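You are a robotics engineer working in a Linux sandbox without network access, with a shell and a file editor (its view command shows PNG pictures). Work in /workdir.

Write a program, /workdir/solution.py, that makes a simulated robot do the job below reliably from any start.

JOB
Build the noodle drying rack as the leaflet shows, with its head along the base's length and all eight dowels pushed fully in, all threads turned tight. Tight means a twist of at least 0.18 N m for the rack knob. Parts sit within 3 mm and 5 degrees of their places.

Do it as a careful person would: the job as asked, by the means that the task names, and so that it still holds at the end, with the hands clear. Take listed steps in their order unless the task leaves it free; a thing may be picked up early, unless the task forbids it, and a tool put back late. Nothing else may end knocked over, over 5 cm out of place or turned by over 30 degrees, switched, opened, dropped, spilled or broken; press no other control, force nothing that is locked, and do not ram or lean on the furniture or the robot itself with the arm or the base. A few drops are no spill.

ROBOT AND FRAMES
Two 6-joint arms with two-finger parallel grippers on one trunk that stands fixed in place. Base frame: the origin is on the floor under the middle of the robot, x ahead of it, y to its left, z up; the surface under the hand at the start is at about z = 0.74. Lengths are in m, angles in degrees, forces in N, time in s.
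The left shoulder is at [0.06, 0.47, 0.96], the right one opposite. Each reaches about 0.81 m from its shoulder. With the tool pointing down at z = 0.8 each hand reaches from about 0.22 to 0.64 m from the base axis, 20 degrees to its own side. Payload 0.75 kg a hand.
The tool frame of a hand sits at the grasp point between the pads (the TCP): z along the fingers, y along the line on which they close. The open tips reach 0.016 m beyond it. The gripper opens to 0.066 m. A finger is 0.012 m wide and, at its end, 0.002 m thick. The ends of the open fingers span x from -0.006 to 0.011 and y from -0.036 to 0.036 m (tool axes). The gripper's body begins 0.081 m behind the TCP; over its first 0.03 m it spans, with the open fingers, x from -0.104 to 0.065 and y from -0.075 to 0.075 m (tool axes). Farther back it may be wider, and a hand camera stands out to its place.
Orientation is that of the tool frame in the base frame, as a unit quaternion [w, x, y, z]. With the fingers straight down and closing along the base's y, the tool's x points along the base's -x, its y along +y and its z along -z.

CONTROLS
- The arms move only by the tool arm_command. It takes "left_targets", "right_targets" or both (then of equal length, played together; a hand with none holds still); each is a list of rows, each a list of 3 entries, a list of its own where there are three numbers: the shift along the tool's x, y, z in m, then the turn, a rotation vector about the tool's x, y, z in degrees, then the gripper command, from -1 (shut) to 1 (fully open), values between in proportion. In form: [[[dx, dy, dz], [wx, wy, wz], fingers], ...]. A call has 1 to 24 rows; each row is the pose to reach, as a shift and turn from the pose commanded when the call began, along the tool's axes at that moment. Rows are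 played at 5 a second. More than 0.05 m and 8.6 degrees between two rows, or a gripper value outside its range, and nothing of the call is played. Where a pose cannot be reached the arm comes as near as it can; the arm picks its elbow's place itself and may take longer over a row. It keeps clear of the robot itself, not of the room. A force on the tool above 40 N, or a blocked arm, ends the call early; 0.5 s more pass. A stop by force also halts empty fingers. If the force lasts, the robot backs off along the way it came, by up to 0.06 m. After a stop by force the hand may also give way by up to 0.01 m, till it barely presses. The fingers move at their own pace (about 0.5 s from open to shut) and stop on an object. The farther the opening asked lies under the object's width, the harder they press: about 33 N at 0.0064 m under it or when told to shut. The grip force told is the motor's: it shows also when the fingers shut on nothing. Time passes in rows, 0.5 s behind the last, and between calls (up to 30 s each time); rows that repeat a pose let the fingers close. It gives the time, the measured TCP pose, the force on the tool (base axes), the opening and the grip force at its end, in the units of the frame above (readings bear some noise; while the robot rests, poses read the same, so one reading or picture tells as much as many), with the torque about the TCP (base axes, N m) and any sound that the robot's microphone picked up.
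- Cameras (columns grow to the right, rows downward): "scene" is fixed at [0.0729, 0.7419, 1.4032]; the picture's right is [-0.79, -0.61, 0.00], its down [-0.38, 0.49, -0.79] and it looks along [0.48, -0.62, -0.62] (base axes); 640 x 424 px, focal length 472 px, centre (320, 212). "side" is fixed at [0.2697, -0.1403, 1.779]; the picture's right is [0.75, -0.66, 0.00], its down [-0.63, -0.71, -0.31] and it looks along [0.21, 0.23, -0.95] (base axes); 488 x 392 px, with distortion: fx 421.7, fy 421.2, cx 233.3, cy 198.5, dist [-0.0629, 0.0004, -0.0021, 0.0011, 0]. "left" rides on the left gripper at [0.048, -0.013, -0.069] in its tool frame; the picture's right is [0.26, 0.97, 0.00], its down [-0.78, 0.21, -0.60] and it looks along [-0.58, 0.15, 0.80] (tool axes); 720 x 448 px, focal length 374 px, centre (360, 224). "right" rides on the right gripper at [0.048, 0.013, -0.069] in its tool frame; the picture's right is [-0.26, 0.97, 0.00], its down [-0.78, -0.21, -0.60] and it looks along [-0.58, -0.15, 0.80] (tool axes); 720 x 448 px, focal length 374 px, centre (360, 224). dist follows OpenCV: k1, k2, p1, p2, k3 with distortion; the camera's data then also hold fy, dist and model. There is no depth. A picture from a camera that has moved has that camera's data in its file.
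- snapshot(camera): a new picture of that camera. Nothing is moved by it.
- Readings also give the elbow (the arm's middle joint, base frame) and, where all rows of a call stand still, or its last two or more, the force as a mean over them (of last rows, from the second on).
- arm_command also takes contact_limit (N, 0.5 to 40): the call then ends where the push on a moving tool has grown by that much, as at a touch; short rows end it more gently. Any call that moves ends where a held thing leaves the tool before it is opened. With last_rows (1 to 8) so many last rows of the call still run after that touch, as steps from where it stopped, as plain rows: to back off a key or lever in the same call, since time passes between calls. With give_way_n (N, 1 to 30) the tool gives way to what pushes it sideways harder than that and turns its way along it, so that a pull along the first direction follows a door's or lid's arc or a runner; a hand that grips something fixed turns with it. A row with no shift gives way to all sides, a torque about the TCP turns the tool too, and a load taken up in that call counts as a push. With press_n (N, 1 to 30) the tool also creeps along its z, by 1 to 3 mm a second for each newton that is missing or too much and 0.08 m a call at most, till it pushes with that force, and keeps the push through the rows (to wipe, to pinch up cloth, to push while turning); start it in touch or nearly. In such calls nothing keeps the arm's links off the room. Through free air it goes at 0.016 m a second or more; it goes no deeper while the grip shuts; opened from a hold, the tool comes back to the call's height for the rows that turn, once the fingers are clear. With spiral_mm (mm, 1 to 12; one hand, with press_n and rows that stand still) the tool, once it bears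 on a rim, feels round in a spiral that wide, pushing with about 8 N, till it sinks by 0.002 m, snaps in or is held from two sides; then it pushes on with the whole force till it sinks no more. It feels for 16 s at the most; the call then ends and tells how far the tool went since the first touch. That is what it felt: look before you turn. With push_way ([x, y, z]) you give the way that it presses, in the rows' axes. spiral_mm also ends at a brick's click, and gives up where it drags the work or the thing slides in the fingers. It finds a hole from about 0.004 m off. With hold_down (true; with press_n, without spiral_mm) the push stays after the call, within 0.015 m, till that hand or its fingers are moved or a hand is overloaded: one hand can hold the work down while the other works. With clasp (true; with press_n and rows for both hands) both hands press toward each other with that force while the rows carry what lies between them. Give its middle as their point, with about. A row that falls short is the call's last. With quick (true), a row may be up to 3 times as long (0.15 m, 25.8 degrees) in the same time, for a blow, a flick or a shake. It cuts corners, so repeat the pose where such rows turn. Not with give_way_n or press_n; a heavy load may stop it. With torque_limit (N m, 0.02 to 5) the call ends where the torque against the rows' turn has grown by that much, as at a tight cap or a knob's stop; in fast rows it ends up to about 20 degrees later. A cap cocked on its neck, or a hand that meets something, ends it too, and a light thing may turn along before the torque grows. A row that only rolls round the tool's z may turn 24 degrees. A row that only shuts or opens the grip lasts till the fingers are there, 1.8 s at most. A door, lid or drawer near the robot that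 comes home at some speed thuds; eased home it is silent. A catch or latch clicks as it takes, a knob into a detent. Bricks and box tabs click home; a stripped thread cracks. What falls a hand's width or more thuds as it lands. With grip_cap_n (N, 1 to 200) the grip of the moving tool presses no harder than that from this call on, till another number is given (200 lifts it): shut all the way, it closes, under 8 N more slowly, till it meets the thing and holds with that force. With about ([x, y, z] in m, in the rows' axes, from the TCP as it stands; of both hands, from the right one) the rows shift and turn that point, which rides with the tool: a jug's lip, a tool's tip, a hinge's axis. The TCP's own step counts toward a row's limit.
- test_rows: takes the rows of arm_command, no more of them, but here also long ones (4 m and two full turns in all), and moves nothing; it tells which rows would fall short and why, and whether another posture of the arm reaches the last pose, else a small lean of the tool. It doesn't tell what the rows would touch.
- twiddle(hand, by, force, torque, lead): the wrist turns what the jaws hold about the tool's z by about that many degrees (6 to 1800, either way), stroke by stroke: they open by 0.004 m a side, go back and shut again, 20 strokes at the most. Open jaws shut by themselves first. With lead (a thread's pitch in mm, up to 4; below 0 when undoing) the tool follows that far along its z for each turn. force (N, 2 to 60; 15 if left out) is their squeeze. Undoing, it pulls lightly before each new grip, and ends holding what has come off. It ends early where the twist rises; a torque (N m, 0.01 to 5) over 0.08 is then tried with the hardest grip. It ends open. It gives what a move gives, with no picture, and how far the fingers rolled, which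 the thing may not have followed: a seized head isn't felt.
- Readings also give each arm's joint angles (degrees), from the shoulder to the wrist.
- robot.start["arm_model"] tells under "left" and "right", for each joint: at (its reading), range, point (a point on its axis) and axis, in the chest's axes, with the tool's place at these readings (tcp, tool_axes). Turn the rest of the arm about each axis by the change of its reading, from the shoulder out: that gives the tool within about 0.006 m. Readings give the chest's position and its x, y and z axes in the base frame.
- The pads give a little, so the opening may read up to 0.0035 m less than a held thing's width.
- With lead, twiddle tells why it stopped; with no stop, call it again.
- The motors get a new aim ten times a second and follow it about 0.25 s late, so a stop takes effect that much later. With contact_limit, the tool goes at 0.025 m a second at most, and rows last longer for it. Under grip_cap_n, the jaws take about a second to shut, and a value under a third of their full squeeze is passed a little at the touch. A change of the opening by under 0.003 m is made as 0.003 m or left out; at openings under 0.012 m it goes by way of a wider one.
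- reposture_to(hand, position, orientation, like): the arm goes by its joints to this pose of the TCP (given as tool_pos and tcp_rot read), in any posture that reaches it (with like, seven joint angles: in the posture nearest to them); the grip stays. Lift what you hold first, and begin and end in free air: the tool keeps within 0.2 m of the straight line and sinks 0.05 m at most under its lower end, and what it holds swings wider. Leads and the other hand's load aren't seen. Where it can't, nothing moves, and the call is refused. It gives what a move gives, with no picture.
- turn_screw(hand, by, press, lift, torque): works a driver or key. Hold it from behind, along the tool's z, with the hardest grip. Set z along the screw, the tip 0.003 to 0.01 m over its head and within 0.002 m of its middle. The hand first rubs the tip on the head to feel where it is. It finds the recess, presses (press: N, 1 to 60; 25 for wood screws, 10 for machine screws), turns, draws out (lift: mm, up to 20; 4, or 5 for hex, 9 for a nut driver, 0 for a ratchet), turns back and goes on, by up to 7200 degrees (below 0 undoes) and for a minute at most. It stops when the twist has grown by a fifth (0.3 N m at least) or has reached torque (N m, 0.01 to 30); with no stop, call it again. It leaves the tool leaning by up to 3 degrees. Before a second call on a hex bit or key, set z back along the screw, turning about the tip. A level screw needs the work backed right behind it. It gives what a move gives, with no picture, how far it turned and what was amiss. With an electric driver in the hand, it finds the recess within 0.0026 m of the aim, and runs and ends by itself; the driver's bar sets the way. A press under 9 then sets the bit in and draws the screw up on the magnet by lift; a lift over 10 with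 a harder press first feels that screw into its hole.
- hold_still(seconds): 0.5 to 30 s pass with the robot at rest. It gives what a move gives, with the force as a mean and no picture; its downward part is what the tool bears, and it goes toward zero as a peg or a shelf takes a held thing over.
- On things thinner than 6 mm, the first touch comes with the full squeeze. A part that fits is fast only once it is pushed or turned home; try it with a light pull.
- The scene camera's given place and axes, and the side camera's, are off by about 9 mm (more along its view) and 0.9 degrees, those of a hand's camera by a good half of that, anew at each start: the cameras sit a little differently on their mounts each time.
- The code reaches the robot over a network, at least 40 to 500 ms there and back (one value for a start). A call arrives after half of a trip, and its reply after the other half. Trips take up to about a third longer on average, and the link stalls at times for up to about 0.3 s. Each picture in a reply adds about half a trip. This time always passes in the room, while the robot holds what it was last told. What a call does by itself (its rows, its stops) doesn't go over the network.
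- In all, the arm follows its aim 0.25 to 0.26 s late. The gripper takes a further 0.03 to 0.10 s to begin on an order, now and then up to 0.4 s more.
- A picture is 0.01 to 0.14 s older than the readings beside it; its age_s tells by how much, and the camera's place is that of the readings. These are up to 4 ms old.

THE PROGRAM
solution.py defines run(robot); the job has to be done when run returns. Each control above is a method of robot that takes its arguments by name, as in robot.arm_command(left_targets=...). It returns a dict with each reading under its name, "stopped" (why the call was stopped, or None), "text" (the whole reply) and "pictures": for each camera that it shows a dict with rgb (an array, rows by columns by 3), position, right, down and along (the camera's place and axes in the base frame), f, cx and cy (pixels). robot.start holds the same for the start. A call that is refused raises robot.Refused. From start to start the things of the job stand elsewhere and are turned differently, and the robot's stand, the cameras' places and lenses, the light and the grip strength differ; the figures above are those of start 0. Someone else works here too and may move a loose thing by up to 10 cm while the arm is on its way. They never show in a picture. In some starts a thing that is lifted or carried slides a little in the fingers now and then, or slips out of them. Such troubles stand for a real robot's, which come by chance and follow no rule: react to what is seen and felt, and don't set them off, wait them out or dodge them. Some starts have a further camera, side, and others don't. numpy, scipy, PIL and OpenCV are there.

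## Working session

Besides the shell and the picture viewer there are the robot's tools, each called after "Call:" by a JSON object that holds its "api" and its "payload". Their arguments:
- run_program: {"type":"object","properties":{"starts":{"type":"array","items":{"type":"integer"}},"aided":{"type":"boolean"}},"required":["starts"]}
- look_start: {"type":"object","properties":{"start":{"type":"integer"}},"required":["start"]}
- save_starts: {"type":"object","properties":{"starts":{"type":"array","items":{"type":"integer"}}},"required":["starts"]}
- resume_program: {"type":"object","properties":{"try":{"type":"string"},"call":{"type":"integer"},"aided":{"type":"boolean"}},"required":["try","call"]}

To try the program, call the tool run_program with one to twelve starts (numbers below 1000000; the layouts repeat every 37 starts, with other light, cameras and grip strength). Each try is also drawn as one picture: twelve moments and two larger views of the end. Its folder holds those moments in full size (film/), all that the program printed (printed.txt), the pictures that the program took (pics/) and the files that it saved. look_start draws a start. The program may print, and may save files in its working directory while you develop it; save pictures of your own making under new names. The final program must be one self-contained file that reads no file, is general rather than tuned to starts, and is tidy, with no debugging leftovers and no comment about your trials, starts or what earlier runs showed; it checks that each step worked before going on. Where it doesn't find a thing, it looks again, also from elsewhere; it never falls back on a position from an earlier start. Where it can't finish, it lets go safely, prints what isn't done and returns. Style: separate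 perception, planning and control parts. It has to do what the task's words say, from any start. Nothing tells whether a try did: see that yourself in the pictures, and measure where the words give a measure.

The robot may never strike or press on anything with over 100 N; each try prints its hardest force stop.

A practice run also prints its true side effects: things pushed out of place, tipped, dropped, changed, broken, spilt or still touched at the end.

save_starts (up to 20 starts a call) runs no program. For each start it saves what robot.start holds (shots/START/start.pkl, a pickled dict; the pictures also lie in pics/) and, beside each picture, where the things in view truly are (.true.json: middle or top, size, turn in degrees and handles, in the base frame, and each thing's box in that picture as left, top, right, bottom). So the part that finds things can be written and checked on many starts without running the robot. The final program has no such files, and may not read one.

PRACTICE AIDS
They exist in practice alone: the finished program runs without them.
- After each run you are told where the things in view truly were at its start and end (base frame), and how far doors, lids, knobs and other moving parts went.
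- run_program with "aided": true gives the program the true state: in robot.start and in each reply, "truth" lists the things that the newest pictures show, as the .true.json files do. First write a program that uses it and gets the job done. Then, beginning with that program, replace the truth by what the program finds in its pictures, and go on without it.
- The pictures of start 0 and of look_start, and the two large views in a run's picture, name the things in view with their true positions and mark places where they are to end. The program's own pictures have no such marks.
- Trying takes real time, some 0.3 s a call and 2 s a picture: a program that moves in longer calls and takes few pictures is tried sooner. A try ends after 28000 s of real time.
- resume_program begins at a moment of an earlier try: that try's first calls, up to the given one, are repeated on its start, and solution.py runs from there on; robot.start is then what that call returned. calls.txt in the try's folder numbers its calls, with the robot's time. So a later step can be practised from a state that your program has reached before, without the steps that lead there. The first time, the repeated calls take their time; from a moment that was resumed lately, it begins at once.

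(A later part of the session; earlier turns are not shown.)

```bash
cd /workdir/dev; cat src/f_control.py; cat src/c_vision.py
```

```text
# ================================================================================ control

class Stopped(Trouble):
    """The robot ended a move early."""


class Link:
    """Passes calls to the robot and keeps its latest readings."""

    def __init__(self, robot):
        self.robot, self.readings = robot, robot.start

    def call(self, name, **arguments):
        try:
            reply = getattr(self.robot, name)(**arguments)
        except self.robot.Refused as refusal:
            raise Trouble(f'the robot refused {name}: {refusal}') from refusal
        if 'left_tool_pos' in reply:
            self.readings = reply
        return reply


class Arm:
    """One arm. Joint angles and poses are the calibrated ones, unless they are called motor
    angles or aims."""
    STIFFNESS = np.array([2.55, 4.0, 5.5, 1.45, 2.7, 0.165])

    def __init__(self, link, side):
        self.link, self.side = link, side
        self.kin = Kinematics(link.robot.start, side)
        self.offsets, self.mount = np.zeros(6), CAMERA_MOUNT[side]
        self.opening, self.aim, self.trim = FULL_GAP, None, np.zeros(6)

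    def reading(self, name):
        return self.link.readings[f'{self.side}_{name}']

    def motors(self):
        told = np.array(self.reading('joint angles'))[Kinematics.USED]
        w, x, y, z = self.reading('tcp_rot')
        fine = self.kin.inverse(pose(Rotation.from_quat([x, y, z, w]).as_matrix(), self.reading('tool_pos')), told)
        return fine if np.abs(fine - told).max() < 1 else told

    def joints(self):
        return self.motors() + self.offsets

    def tool(self):
        return self.kin.forward(self.joints())

    def gap(self):
        return self.reading('finger_gap')

    def hand(self):
        return [(hand_shape(self.gap()), self.tool())]

    def grips(self, width):
        return width - 0.0065 < self.gap() < width + 0.003

    def picture(self):
        return self.link.call('snapshot', camera=self.side)['pictures'][self.side]

    def solve(self, T, near=None):
        q = self.kin.inverse(T, self.joints() if near is None else near)
        if self.kin.room(q - self.offsets) < -2:
            raise NoPlan(f'the {self.side} arm cannot reach a pose that it needs')
        return q

    def aim_for(self, q, way=0, force=np.zeros(3)):
        """The aim that brings the soft joints to q against sag and friction, moving each the
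        given way (-1 to 1), with the TCP exerting a force."""
        overhang = self.kin.overhang(q)
        sag = np.array([0, -0.13 - 1.52 * overhang, -0.34, 0, 0, 0]) + self.trim
        friction = np.array([0.155, 0.48 + 0.76 * overhang, 0.38, 0.18, 0.17, 0.14])
        torques = np.degrees(self.kin.jacobian(q)[:, :3] @ force)
        return q - self.offsets + sag + way * friction + torques / self.STIFFNESS

    def go_by_joints(self, aim):
        T = self.kin.forward(aim)
        x, y, z, w = Rotation.from_matrix(T[:3, :3]).as_quat().tolist()
        self.link.call('reposture_to', hand=self.side, position=T[:3, 3].tolist(), orientation=[w, x, y, z],
                       like=np.insert(aim, 2, 0).tolist())
        self.aim = aim

    def anchor(self):
        """Rows count from the commanded pose, which no reading tells: this sets it."""
        self.go_by_joints(self.aim_for(self.joints()))

    def spaced(self, aims):
        """The aims, with more between them where a row would be too long. A stretched arm goes
        slowly, as its motors would take a quick start for a blow."""
        out, last = [], self.aim
        for aim in aims:
            pace = np.clip((min(last[2], aim[2]) - 15) / 50, 0.4, 1)
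            for count in range(1, 200):
                steps = np.linspace(last, aim, count + 1)
                d = difference(self.kin.forward(steps[1:]), self.kin.forward(steps[:-1]))
                only_roll = np.abs(aim - last)[:5].max() < 1e-6
                step = np.abs(aim - last).max() / count
                if step < 22 if only_roll else max(
                        norm(d[:, :3]).max() / 0.042, norm(d[:, 3:]).max() / 8, step / 12) < pace:
                    break
            out += list(steps[1:])
            last = aim
        return out

    def rows(self, aims):
        steps = inv(self.kin.forward(self.aim)) @ self.kin.forward(aims)
        fingers = float(np.clip(2 * self.opening / FULL_GAP - 1, -1, 1))
        return [[D[:3, 3].tolist(), rotvec(D[:3, :3]).tolist(), fingers] for D in steps]

    def send(self, aims, **options):
        aims = self.spaced(aims)
        for i in range(0, len(aims), 24):
            command({self: aims[i:i + 24]}, **options)

    def follow(self, path, in_touch=False, pause=0, force=np.zeros(3)):
        """Moves through joint angles, then eases the aim so that the joints rest at the last.
        In free air, what the joints fall short trims later aims."""
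        before = last = self.joints()
        way, aims = np.zeros(6), []
        for q in path:
            moved = np.abs(q - last) > 0.03
            way, last = np.where(moved, np.sign(q - last), way), np.where(moved, q, last)
            aims += [self.aim_for(q, way, force)] * (1 + pause)
        self.send(aims + [aims[-1]] * (3 - pause) + [self.aim_for(path[-1], 0.3 * way, force)])
        short = path[-1] - self.joints()
        if not in_touch and np.abs(short).max() < 2.5:
            gain = 0.4 + 0.03 * min(np.abs(path[-1] - before).max(), 10)
            self.trim = np.clip(self.trim + gain * np.clip(short, -0.8, 0.8) * np.abs(way), -1.5, 1.5)

    def travel(self, route):
        """Follows corner postures through free air. Rows can stick where the wrist is nearly
        straight, so such a stretch is made by the joints."""
        done = 0
        for i, steps in enumerate(np.linspace([self.joints(), *route[:-1]], route, 60, axis=1)):
            stretch = steps[np.abs(steps[:, 4]) < 8]
            if len(stretch):
                self.follow([*route[done:i], stretch[0]], pause=2)
                with suppress(Trouble):
                    self.go_by_joints(self.aim_for(stretch[-1]))
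                done = i
        self.follow(route[done:], pause=2)

    def straight(self, T, step=0.02):
        """Joint angles along the straight way to a pose."""
        q, here = self.joints(), self.tool()
        d = difference(T, here)
        count = int(max(norm(d[:3]) / step, norm(d[3:]) / min(6, 300 * step))) + 1
        path = []
        for i in range(count):
            q = self.solve(nudged(here, d * (i + 1) / count), q)
            path.append(q)
        return path

    def glide(self, T, step=0.02, in_touch=False):
        self.follow(self.straight(T, step), in_touch)

    def short_of(self, T):
        return T[:3, 3] - self.tool()[:3, 3]

    def settle(self, T, tolerance=0.0006, step=0.01, loose=np.zeros(3)):
        """Goes to a pose and corrects till it is there; along `loose` it may be further off.
        A nearly stretched arm comes to rest less exactly, so the tolerance widens by and by."""
        for allowed in np.r_[tolerance * np.linspace(1, 1.65, 9), tolerance + np.linspace(0.0015, 0.004, 6)]:
            d = difference(T, self.tool())
            miss = d[:3] - np.clip(d[:3] @ loose, -0.0022, 0.0022) * loose
            if max(norm(miss), norm(d[3:]) / 1000) < allowed:
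                return
            self.glide(T, step)
        raise Trouble(f'the {self.side} hand does not get to its place')

    def relax(self):
        """Stops pressing on whatever the hand touches."""
        aim = self.aim_for(self.joints())
        self.send([(self.aim + aim) / 2, aim, aim])

    def set_opening(self, opening):
        self.opening = opening
        self.send([self.aim] * 3)

    def rolled(self):
        """The last joint's angle, counted clockwise as seen along the fingers."""
        return self.kin.sense * self.motors()[5]

    def roll(self, angle, pace=20, **options):
        """Turns the last joint alone to such an angle, by `pace` degrees a row."""
        goal = np.r_[self.aim[:5], self.kin.sense * angle]
        count = int(abs(goal[5] - self.aim[5]) / pace) + 1
        self.send([*np.linspace(self.aim, goal, count + 1)[1:], goal, goal], **options)

    def twist(self):
        """The torque that resists a clockwise roll."""
        return -self.tool()[:3, 2] @ self.reading('ft_torque')


def command(aims, **options):
    """Plays lists of aims, one for each arm given."""
    link = next(iter(aims)).link
    reply = link.call('arm_command', **{f'{arm.side}_targets': arm.rows(aims[arm]) for arm in aims}, **options)
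    for arm in aims:
        arm.aim = aims[arm][-1]
    astray = 'out of reach' in reply['text'] or any(np.abs(arm.motors() - arm.aim).max() > 20 for arm in aims)
    if reply['stopped'] or astray:
        for arm in aims:
            arm.anchor()
        if reply['stopped']:
            raise Stopped(f"a move was stopped: {reply['stopped']}")
        raise Trouble('an arm did not follow its rows')


def drag(arm, tools):
    """Takes something that rubs on the table through tool poses. The hand presses it down a
    little and makes up for the lag as it goes."""
    path, lag = [arm.joints()], np.zeros(6)
    for tool in tools[1:]:
        path.append(arm.solve(tool, path[-1]))
    for stretch in np.array_split(path[1:], len(path) // 5 + 1) + [np.array(path[-1:])]:
        arm.follow(stretch + lag, in_touch=True, pause=1, force=-3 * EZ)
        lag = np.clip(lag + 0.7 * (stretch[-1] - arm.joints()), -2.5, 2.5)


def wiggle(arm, radius):
    """Presses down lightly and circles, so that a part that has caught on a rim slides in."""
    here = arm.tool()
    circles = [nudged(here, np.r_[radius * spin(2, angle)[:, 0], 0, 0, 600 * radius * np.sin(np.radians(angle / 2))])
               for angle in range(0, 721, 60)]
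    arm.follow([arm.solve(T) for T in (*circles, here)], in_touch=True, force=-6 * EZ)


def press_between(pusher, backer, way, travel, entry):
    """One hand pushes along `way` by about `travel`, till it meets a firm stop, while the other
    holds against it. The force rises in small steps, equal on both sides, and each hand is steered
    to stay on its line. Over the `entry` part of the travel the force stays so low that the
    fingers cannot slide. Tells whether it met a stop at all."""
    arms, signs = (pusher, backer), (1, -1)
    starts = [arm.tool() for arm in arms]
    steering, force, balance, closed = np.zeros((2, 6)), 0.0, 0.0, 0.0

    def aims(share):
        goals = [arm.solve(T) for arm, T in zip(arms, (shifted(starts[0], closed * way), starts[1]))]
        ahead = np.clip(20 * (pusher.solve(shifted(pusher.tool(), 0.002 * way)) - pusher.joints()), -1, 1)
        return [arm.aim_for(q, share * ahead * (sign > 0), share * (sign * force - balance) * way) + share * steer
                for arm, q, sign, steer in zip(arms, goals, signs, steering)]

    for _ in range(40):
        shorts = np.array([difference(start, arm.tool()) for arm, start in zip(arms, starts)])
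        along = shorts[:, :3] @ way
        gained, closed = along[1] - along[0] - closed, along[1] - along[0]
        most = 9 if closed < entry else 18 if closed < travel - 0.003 else 12
        if gained < 0.0015 and force >= most or closed > travel + (0.006 if force >= 9 else 0.02):
            break
        if gained < 0.0015:
            force += 3
        balance -= 200 * (along[1] + gained / 2)
        shorts[:, :3] -= np.outer(along, way)
        steering += [0.5 * np.linalg.lstsq(arm.kin.jacobian(arm.joints()).T, short, 1e-6)[0]
                     for arm, short in zip(arms, shorts)]
        steering = np.clip(steering, -1.5, 1.5)
        command({arm: [(arm.aim + aim) / 2, aim, aim] for arm, aim in zip(arms, aims(1))})
    command(dict(zip(arms, zip(*[aims(share) for share in (0.8, 0.6, 0.4, 0.2, 0, 0)]))))
    return force >= 9


def regrip(arm, q, opening, angle):
    """Opens the fingers, rolls the hand to an angle and grips again at the posture q, pressing
    down a little so that a thread takes."""
    def bear_down(force):
        arm.send([np.r_[arm.aim_for(q, 0, -force * EZ)[:5], arm.aim[5]]] * 3)

    bear_down(0)
    arm.set_opening(opening)
    arm.roll(angle)
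    arm.trim[:5] += 0.3 * (q - arm.joints())[:5]
    bear_down(0)
    arm.set_opening(0)
    bear_down(5)


def unscrew(arm, q, opening):
    """Turns what lies between the fingers anticlockwise by three strokes."""
    for _ in range(3):
        regrip(arm, q, opening, 140)
        arm.roll(-150, 10)


def screw_down(arm, q, opening):
    """Turns what lies between the fingers clockwise, stroke by stroke, till it begins to resist."""
    for _ in range(10):
        regrip(arm, q, opening, -150)
        try:
            arm.roll(140, 6.5, torque_limit=0.17)
        except Stopped:
            return
    raise Trouble('the thread does not take')


def screw_tight(arm, q, opening):
    """Turns it on in small steps till the twist is well above what is asked, the wrist's own
    friction taken off. The pads may first slide off the knob's lobes into its hollows."""
    for start in (-12, -27, 3):
        regrip(arm, q, opening, start)
        while arm.rolled() < start + 55 and arm.grips(GRIPS[KNOB].width + 0.002):
            asked = arm.rolled() + 3.5
            arm.roll(asked)
            if arm.twist() > 2 * TIGHT_TWIST or asked - arm.rolled() > 3:
                return arm.roll(arm.rolled())
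    raise Trouble('the knob does not get tight')


# ================================================================================ perception

WOOD = 5
OUTLINE, CREASE, SHADOWED = range(3)


def soft(x):
    """A smooth step from 0 to 1."""
    return 0.5 + 0.5 * np.tanh(x / 2)


def materials(rgb):
    """How much each colour looks like PINE, WALNUT, RED, DARK, the table and any WOOD."""
    L = np.log(rgb + 8)
    warm, yellow, bright = L[..., 0] - L[..., 1], L[..., 1] - L[..., 2], rgb.max(-1)
    table = soft((0.15 * yellow - 0.053 - warm) / 0.015) * soft((yellow - 0.1) / 0.02) * soft((bright - 36) / 4)
    red = soft((warm - yellow - 0.25) / 0.04)
    washed_out = np.maximum(bright - 210, 0) / 330
    wood = soft((warm + washed_out - 0.165) / 0.015) * soft((yellow - 0.2) / 0.02) * (1 - red)
    pine = soft((yellow - warm - 0.08) / 0.03)
    dark = soft((55 - bright) / 5) * soft((0.15 - warm) / 0.02) * (1 - table)
    return np.stack([wood * pine, wood * (1 - pine), red, dark, table, wood], -1)


class Camera:
    """A hand's camera. Its colour cast is evened out by the green of the table."""

    def __init__(self, arm):
        self.arm, self.casts = arm, []

    def view(self):
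        picture = self.arm.picture()
        sample = np.log(cv2.blur(picture['rgb'].astype(np.float32), (5, 5))[::4, ::4].reshape(-1, 3) + 8)
        green = sample[(sample[:, 0] < sample[:, 1] - 0.03) & (sample[:, 2] < sample[:, 1] - 0.11)
                       & (sample[:, 1] > 4.2)]
        if len(green) > 0.08 * len(sample):
            self.casts.append(np.median(green - green[:, 1:2], 0) - (-0.125, 0, -0.22))
        return View(self.arm, picture, np.median(self.casts or [np.zeros(3)], 0))


class View:
    """A picture, with the camera's pose as the arm's calibration gives it."""

    def __init__(self, arm, picture, cast):
        self.rgb = np.maximum((picture['rgb'] + 8.0) * np.exp(-cast) - 8, 0).astype(np.float32)
        self.f, self.centre = picture['f'], np.array([picture['cx'], picture['cy']]) - 0.5
        self.size = np.array(self.rgb.shape[1::-1])
        self.arm, self.motors, self.hand = arm, arm.motors(), hand_shape(arm.gap())
        self.looks = materials(cv2.GaussianBlur(self.rgb, (0, 0), 0.8)).astype(np.float32)
        self.relocate()

    def relocate(self):
        self.T = self.arm.kin.forward(self.motors + self.arm.offsets) @ self.arm.mount

    def own_hand(self):
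        return [(self.hand, self.T @ inv(self.arm.mount))]

    def project(self, points):
        local = (points - self.T[:3, 3]) @ self.T[:3, :3]
        return self.centre + self.f * local[..., :2] / np.maximum(local[..., 2:], 1e-3)

    def rays(self, uv):
        return np.c_[(uv - self.centre) / self.f, np.ones(len(uv))] @ self.T[:3, :3].T

    def within(self, uv, border=3):
        return ((uv > border) & (uv < self.size - 1 - border)).all(-1)

    def sample(self, uv, image=None):
        uv = uv.astype(np.float32)
        return cv2.remap(self.rgb if image is None else image, uv[..., 0], uv[..., 1], cv2.INTER_LINEAR,
                         borderMode=cv2.BORDER_REPLICATE)

    def material_map(self, material, blur):
        return cv2.GaussianBlur(np.ascontiguousarray(self.looks[..., material]), (0, 0), blur)

    def unhidden(self, scene):
        """A mask of the pixels in which neither the hand nor the scene's things show."""
        columns, rows = self.size // 8
        uv = np.column_stack(grid(np.arange(rows), np.arange(columns))[::-1]) * 8 + 3.5
        free = np.isinf(cast([*scene, *self.own_hand()], self.T[:3, 3], self.rays(uv))[0])
        return cv2.resize(free.reshape(rows, columns).astype(np.float32), tuple(self.size)) ** 3

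    def shows(self, points, scene=()):
        """Which points lie in the picture with nothing in front of them."""
        eye = self.T[:3, 3]
        return (self.within(self.project(points)) & ((points - eye) @ self.T[:3, 2] > 0.02)
                & (cast([*scene, *self.own_hand()], eye, unit(points - eye))[0] > norm(points - eye) - 0.004))


def cast(scene, origin, rays):
    """How far each ray runs till it meets one of the (shape, pose) pairs, and the material met."""
    nearest, met = np.full(len(rays), np.inf), np.full(len(rays), -1)
    for shape, T in scene:
        t, material = shape.cast((origin - T[:3, 3]) @ T[:3, :3], rays @ T[:3, :3])
        nearer = t < nearest
        nearest[nearer], met[nearer] = t[nearer], material[nearer]
    return nearest, met


def visible_edges(view, shape, T, scene, border=3):
    """The edge points that the view should show: their places, their outward normals in the
    picture, what kind of edge each makes there, their material and the material beyond."""
    E, eye = shape.edges, view.T[:3, 3]
    E = np.vstack([E, E[E[:, 13] == TUBE] * np.r_[np.ones(12), -1, 1, 1]])
    points, (along, n1, n2) = apply(T, E[:, :3]), (E[:, i:i + 3] @ T[:3, :3].T for i in (3, 6, 9))
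    rounding, kind, material = E[:, 12], E[:, 13], E[:, 14].astype(int)
    back = unit(eye - points)
    facing1, facing2 = dot(n1, back), dot(n2, back)
    outward = unit(np.cross(along, back))
    outward *= np.select([kind == TUBE, kind == MOUTH], [np.sign(rounding), np.sign(dot(outward, n2))],
                         np.sign(dot(outward, n1 + n2) + 1e-9))[:, None]
    crease = (kind == CORNER) & (facing1 > 0.12) & (facing2 > 0.12)
    points = points + np.abs(rounding)[:, None] * np.where(crease[:, None], unit(n1 + n2), outward)
    shown = crease | (kind == TUBE) | np.where(kind == MOUTH, facing1 > 0.25, facing1 * facing2 < 0)
    uv, depth = view.project(points), (points - eye) @ view.T[:3, 2]
    shown &= view.within(uv, border) & (depth > 0.02) & (np.abs(dot(along, back)) < 0.985)
    points, uv, depth = points[shown], uv[shown], depth[shown]
    normals = unit(view.project(points + 1e-4 * along[shown]) - uv)[:, ::-1] * (-1, 1)
    normals *= np.sign(dot(normals, view.project(points + 1e-4 * outward[shown]) - uv))[:, None]
    scene = scene + view.own_hand()
    inner = cast(scene, eye, view.rays(uv - 2 * normals))
    outer = cast(scene, eye, view.rays(uv + 2.5 * normals))
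    material, kind = material[shown], kind[shown]
    free = (inner[0] > depth - 0.012) & (outer[0] > depth - 0.012) & (inner[1] == material)
    same = outer[1] == material
    mode = np.select([same & (kind == MOUTH), same | crease[shown]], [SHADOWED, CREASE], OUTLINE)
    return points[free], normals[free], mode[free], material[free], outer[1][free]


def find_edges(view, uv, normals, mode, material, beyond, reach):
    """How far along its normal the best matching edge lies from each point, and how sure that is."""
    rows, tangents = np.arange(len(uv)), normals[:, None, ::-1] * (-1, 1)

    def profiles(steps):
        return sum(view.sample(uv[:, None] + steps[..., None] * normals[:, None] + side * tangents)
                   for side in (-1.5, 0, 1.5)) / 3

    def inner(values):
        return (values[:, 1:-7] + values[:, 2:-6]) / 2

    def outer(values):
        return (values[:, 6:-2] + values[:, 7:-1]) / 2

    step = max(1.0, reach / 12)
    steps = np.arange(-np.ceil(reach / step) - 4, np.ceil(reach / step) + 5) * step
    colours = profiles(steps[None])
    looks, L = materials(colours), np.log(colours + 8)
    own = looks[rows, :, np.where((material == RED) | np.isin(beyond, (PINE, WALNUT)) & (mode == OUTLINE),
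                                  material, WOOD)]
    change = L[:, 5:-3] - L[:, 3:-5]
    strength = np.sqrt(change.mean(-1) ** 2 + 6 * (change[..., 0] - change[..., 1]) ** 2
                       + 2 * (change[..., 1] - change[..., 2]) ** 2)
    darker = inner(L.mean(-1)) - outer(L.mean(-1))
    unhidden = 1 - outer(looks[..., DARK]) * (beyond != DARK)[:, None]
    paler = ((material == PINE) & (beyond == WALNUT)) * 1 - ((material == WALNUT) & (beyond == PINE))
    two_woods = inner(looks[..., WOOD]) * outer(looks[..., WOOD]) * paler[:, None] * darker / 0.6
    glare = 0.45 * inner(1 - looks[..., RED:].sum(-1)) * (reach <= 4)
    score = strength / (strength + 0.12) * np.choose(mode[:, None], [
        np.clip(np.max([inner(own) - outer(own), two_woods, glare], 0), 0, 1) * unhidden,
        inner(own) * outer(own) * np.clip(np.abs(darker) / 0.15, 0, 1) * (reach <= 4),
        inner(own) * np.clip(darker / 0.25, 0, 1) * (change.mean(-1) < 0)])
    best = (score * np.exp(-0.5 * (steps[4:-4] / reach) ** 2)).argmax(1)
    fine = steps[4:-4][best, None] + np.arange(-8, 9) * step / 2
    colours = profiles(fine)
    slope = dot(colours[:, 2:] - colours[:, :-2], unit(colours[:, 12:15].mean(1) - colours[:, 2:5].mean(1))[:, None])
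    peak = slope[:, 4:-4].argmax(1) + 4
    weights = np.clip(slope - slope[rows, peak, None] / 2, 1e-6, None) * (np.abs(np.arange(15) - peak[:, None]) <= 3)
    return dot(weights, fine[:, 1:-1]) / weights.sum(1), score[rows, best]


def doubt(metres, degrees, axes=np.eye(3), pivot=np.zeros(3)):
    """A covariance for nudges of a pose, from standard deviations along and about some axes.
    The turns are about a pivot, given from the pose's origin."""
    R = np.kron(np.eye(2), axes)
    R[:3, 3:] = np.radians(np.cross(pivot, axes.T)).T
    return R @ np.diag(np.r_[np.broadcast_to(metres, 3), np.broadcast_to(degrees, 3)] ** 2) @ R.T


class Body:
    """A thing's pose while it is being fitted: what was expected and what the pictures say."""

    def __init__(self, shape, expected, covariance, first_guess=None):
        self.shape, self.expected, self.information = shape, expected, inv(covariance)
        self.T, self.covariance = expected if first_guess is None else first_guess, covariance
        self.matched = self.shown = 0
        self.crosswise = []

    def confirmed(self, least=12, share=0.55):
        return self.matched >= max(least, share * self.shown)

    def ends_found(self, share=0.65):
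        """Enough of the edges across its length are where they should be."""
        return sum(self.crosswise) >= share * len(self.crosswise) - 1

    def unmoved(self):
        return self.confirmed(0) and self.ends_found(0.35) and norm(difference(self.T, self.expected)[:3]) < 0.007


def fit(views, bodies, scenery=(), reaches=(20, 12, 8, 6, 4, 3, 3)):
    """Moves the bodies till their edges lie on those in the pictures. The first view is the
    reference; the others may give a little, as two arms never quite agree."""
    givers = [Body(None, view.T, doubt(0.002, 0.3) * (1 if i else 1e-6)) for i, view in enumerate(views)]
    unknowns = givers + list(bodies)
    for reach in reaches:
        scene = [(body.shape, body.T) for body in bodies] + list(scenery)
        matches = []
        for (i, view), (j, body) in product(enumerate(views), enumerate(bodies, len(views))):
            points, normals, mode, *kinds = visible_edges(view, body.shape, body.T, scene)
            if len(points):
                uv = view.project(points)
                offset, sureness = find_edges(view, uv, normals, mode, *kinds, reach)
                weight = np.clip((sureness - 0.15) / 0.4, 0, 1) * np.where(mode == CREASE, 0.3, 1)
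                matches.append((i, j, apply(inv(body.T), points), uv + normals * offset[:, None], normals,
                                weight, mode != CREASE))
        for scale in np.maximum(reach / np.arange(3, 7), 0.7):
            H, g = np.zeros((len(unknowns), 6, len(unknowns), 6)), np.zeros((len(unknowns), 6))
            for i, unknown in enumerate(unknowns):
                H[i, :, i] = unknown.information
                g[i] = unknown.information @ difference(unknown.expected, unknown.T)
                unknown.matched, unknown.shown, unknown.crosswise = 0, 0, []
            for i, j, local, found, normals, weight, telling in matches:
                view, body = views[i], unknowns[j]
                points = apply(body.T, local)
                seen = apply(inv(view.T), points)
                miss = dot(found - view.project(points), normals)
                push = np.c_[normals, -dot(normals, seen[:, :2]) / seen[:, 2]] @ view.T[:3, :3].T * view.f / seen[:, 2:]
                J = {k: sign * np.c_[push, np.radians(np.cross(points - T[:3, 3], push))]
                     for k, sign, T in ((i, -1, view.T), (j, 1, body.T))}
                tolerance = np.maximum(1.5, body.shape.tolerance * view.f / seen[:, 2])
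                spread = np.maximum(scale, tolerance / 2)
                robust = weight / (1 + (miss / spread) ** 2) ** 2 / (2 * spread) ** 2
                for a in J:
                    g[a] += J[a].T @ (robust * miss)
                    for b in J:
                        H[a, :, b] += (J[a].T * robust) @ J[b]
                matched = telling & (weight > 0.2) & (np.abs(miss) < tolerance)
                body.matched, body.shown = body.matched + matched.sum(), body.shown + telling.sum()
                body.crosswise += list(matched[telling & (np.abs(unit(push) @ body.T[:3, 0]) > 0.1)])
            covariance = inv(H.reshape(g.size, g.size))
            for i, (unknown, x) in enumerate(zip(unknowns, (covariance @ g.ravel()).reshape(-1, 6))):
                unknown.T, unknown.covariance = nudged(unknown.T, x), covariance[6 * i:6 * i + 6, 6 * i:6 * i + 6]
            for view, giver in zip(views, givers):
                view.T = giver.T
    for view, giver in zip(views, givers):
        view.T = giver.expected
    return bodies


def agreement(bodies):
    return sum(2 * body.matched - body.shown for body in bodies)


def search(views, shape, expected, covariance, scenery=()):
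    """A rough pose, within the given doubt, at which the shape's outline suits the pictures."""
    random = np.random.default_rng(0)
    mean, spread, information = np.zeros(6), covariance, inv(covariance)
    for blur in (10, 7, 5, 3.5, 2.5, 2):
        T = nudged(expected, mean)
        tries = random.multivariate_normal(mean, spread, 1200, method='eigh')
        poses = nudged(expected, tries)
        score = -0.15 * dot(tries @ information, tries)
        for view in views:
            points, normals, mode, material, beyond = visible_edges(view, shape, T, [(shape, T), *scenery], -60)
            for look, chosen in ((material[:1], (material == RED) | np.isin(beyond, (PINE, WALNUT))),
                                 ([WOOD], (material != RED) & ~np.isin(beyond, (PINE, WALNUT)))):
                k = np.flatnonzero(chosen & (mode == OUTLINE))[::1 + len(points) // 100]
                if len(k):
                    uv = view.project(apply(poses, apply(inv(T), points[k])))
                    image = view.material_map(look[0], blur / 2)
                    beside = view.sample(uv + blur * normals[k], image + 0.7 * view.material_map(DARK, blur / 2))
                    step = view.sample(uv - blur * normals[k], image) - beside
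                    score += (np.maximum(step, 0) * view.within(uv)).sum(1)
        elite = tries[np.argsort(-score)[:25]]
        mean, spread = elite[:8].mean(0), 1.5 * np.cov(elite.T) + 0.002 * covariance
    return nudged(expected, mean)
```

```bash
cd /workdir/dev; python - <<'E'
import cv2, numpy as np
d='../runs/054_start119/pics/'
names='503_left 505_right 507_right 510_left 512_right 514_right 535_left 537_right 540_right 542_left 544_right 546_right'.split()
ims=[]
for n in names:
    im=cv2.imread(d+n+'.png'); im=cv2.resize(im,(540,336)); cv2.putText(im,n,(5,20),0,0.6,(0,255,255),2); ims.append(im)
cv2.imwrite('/tmp/m119.png',np.vstack([np.hstack(ims[i:i+3]) for i in range(0,12,3)]))
E
```

```text
(no output)
```

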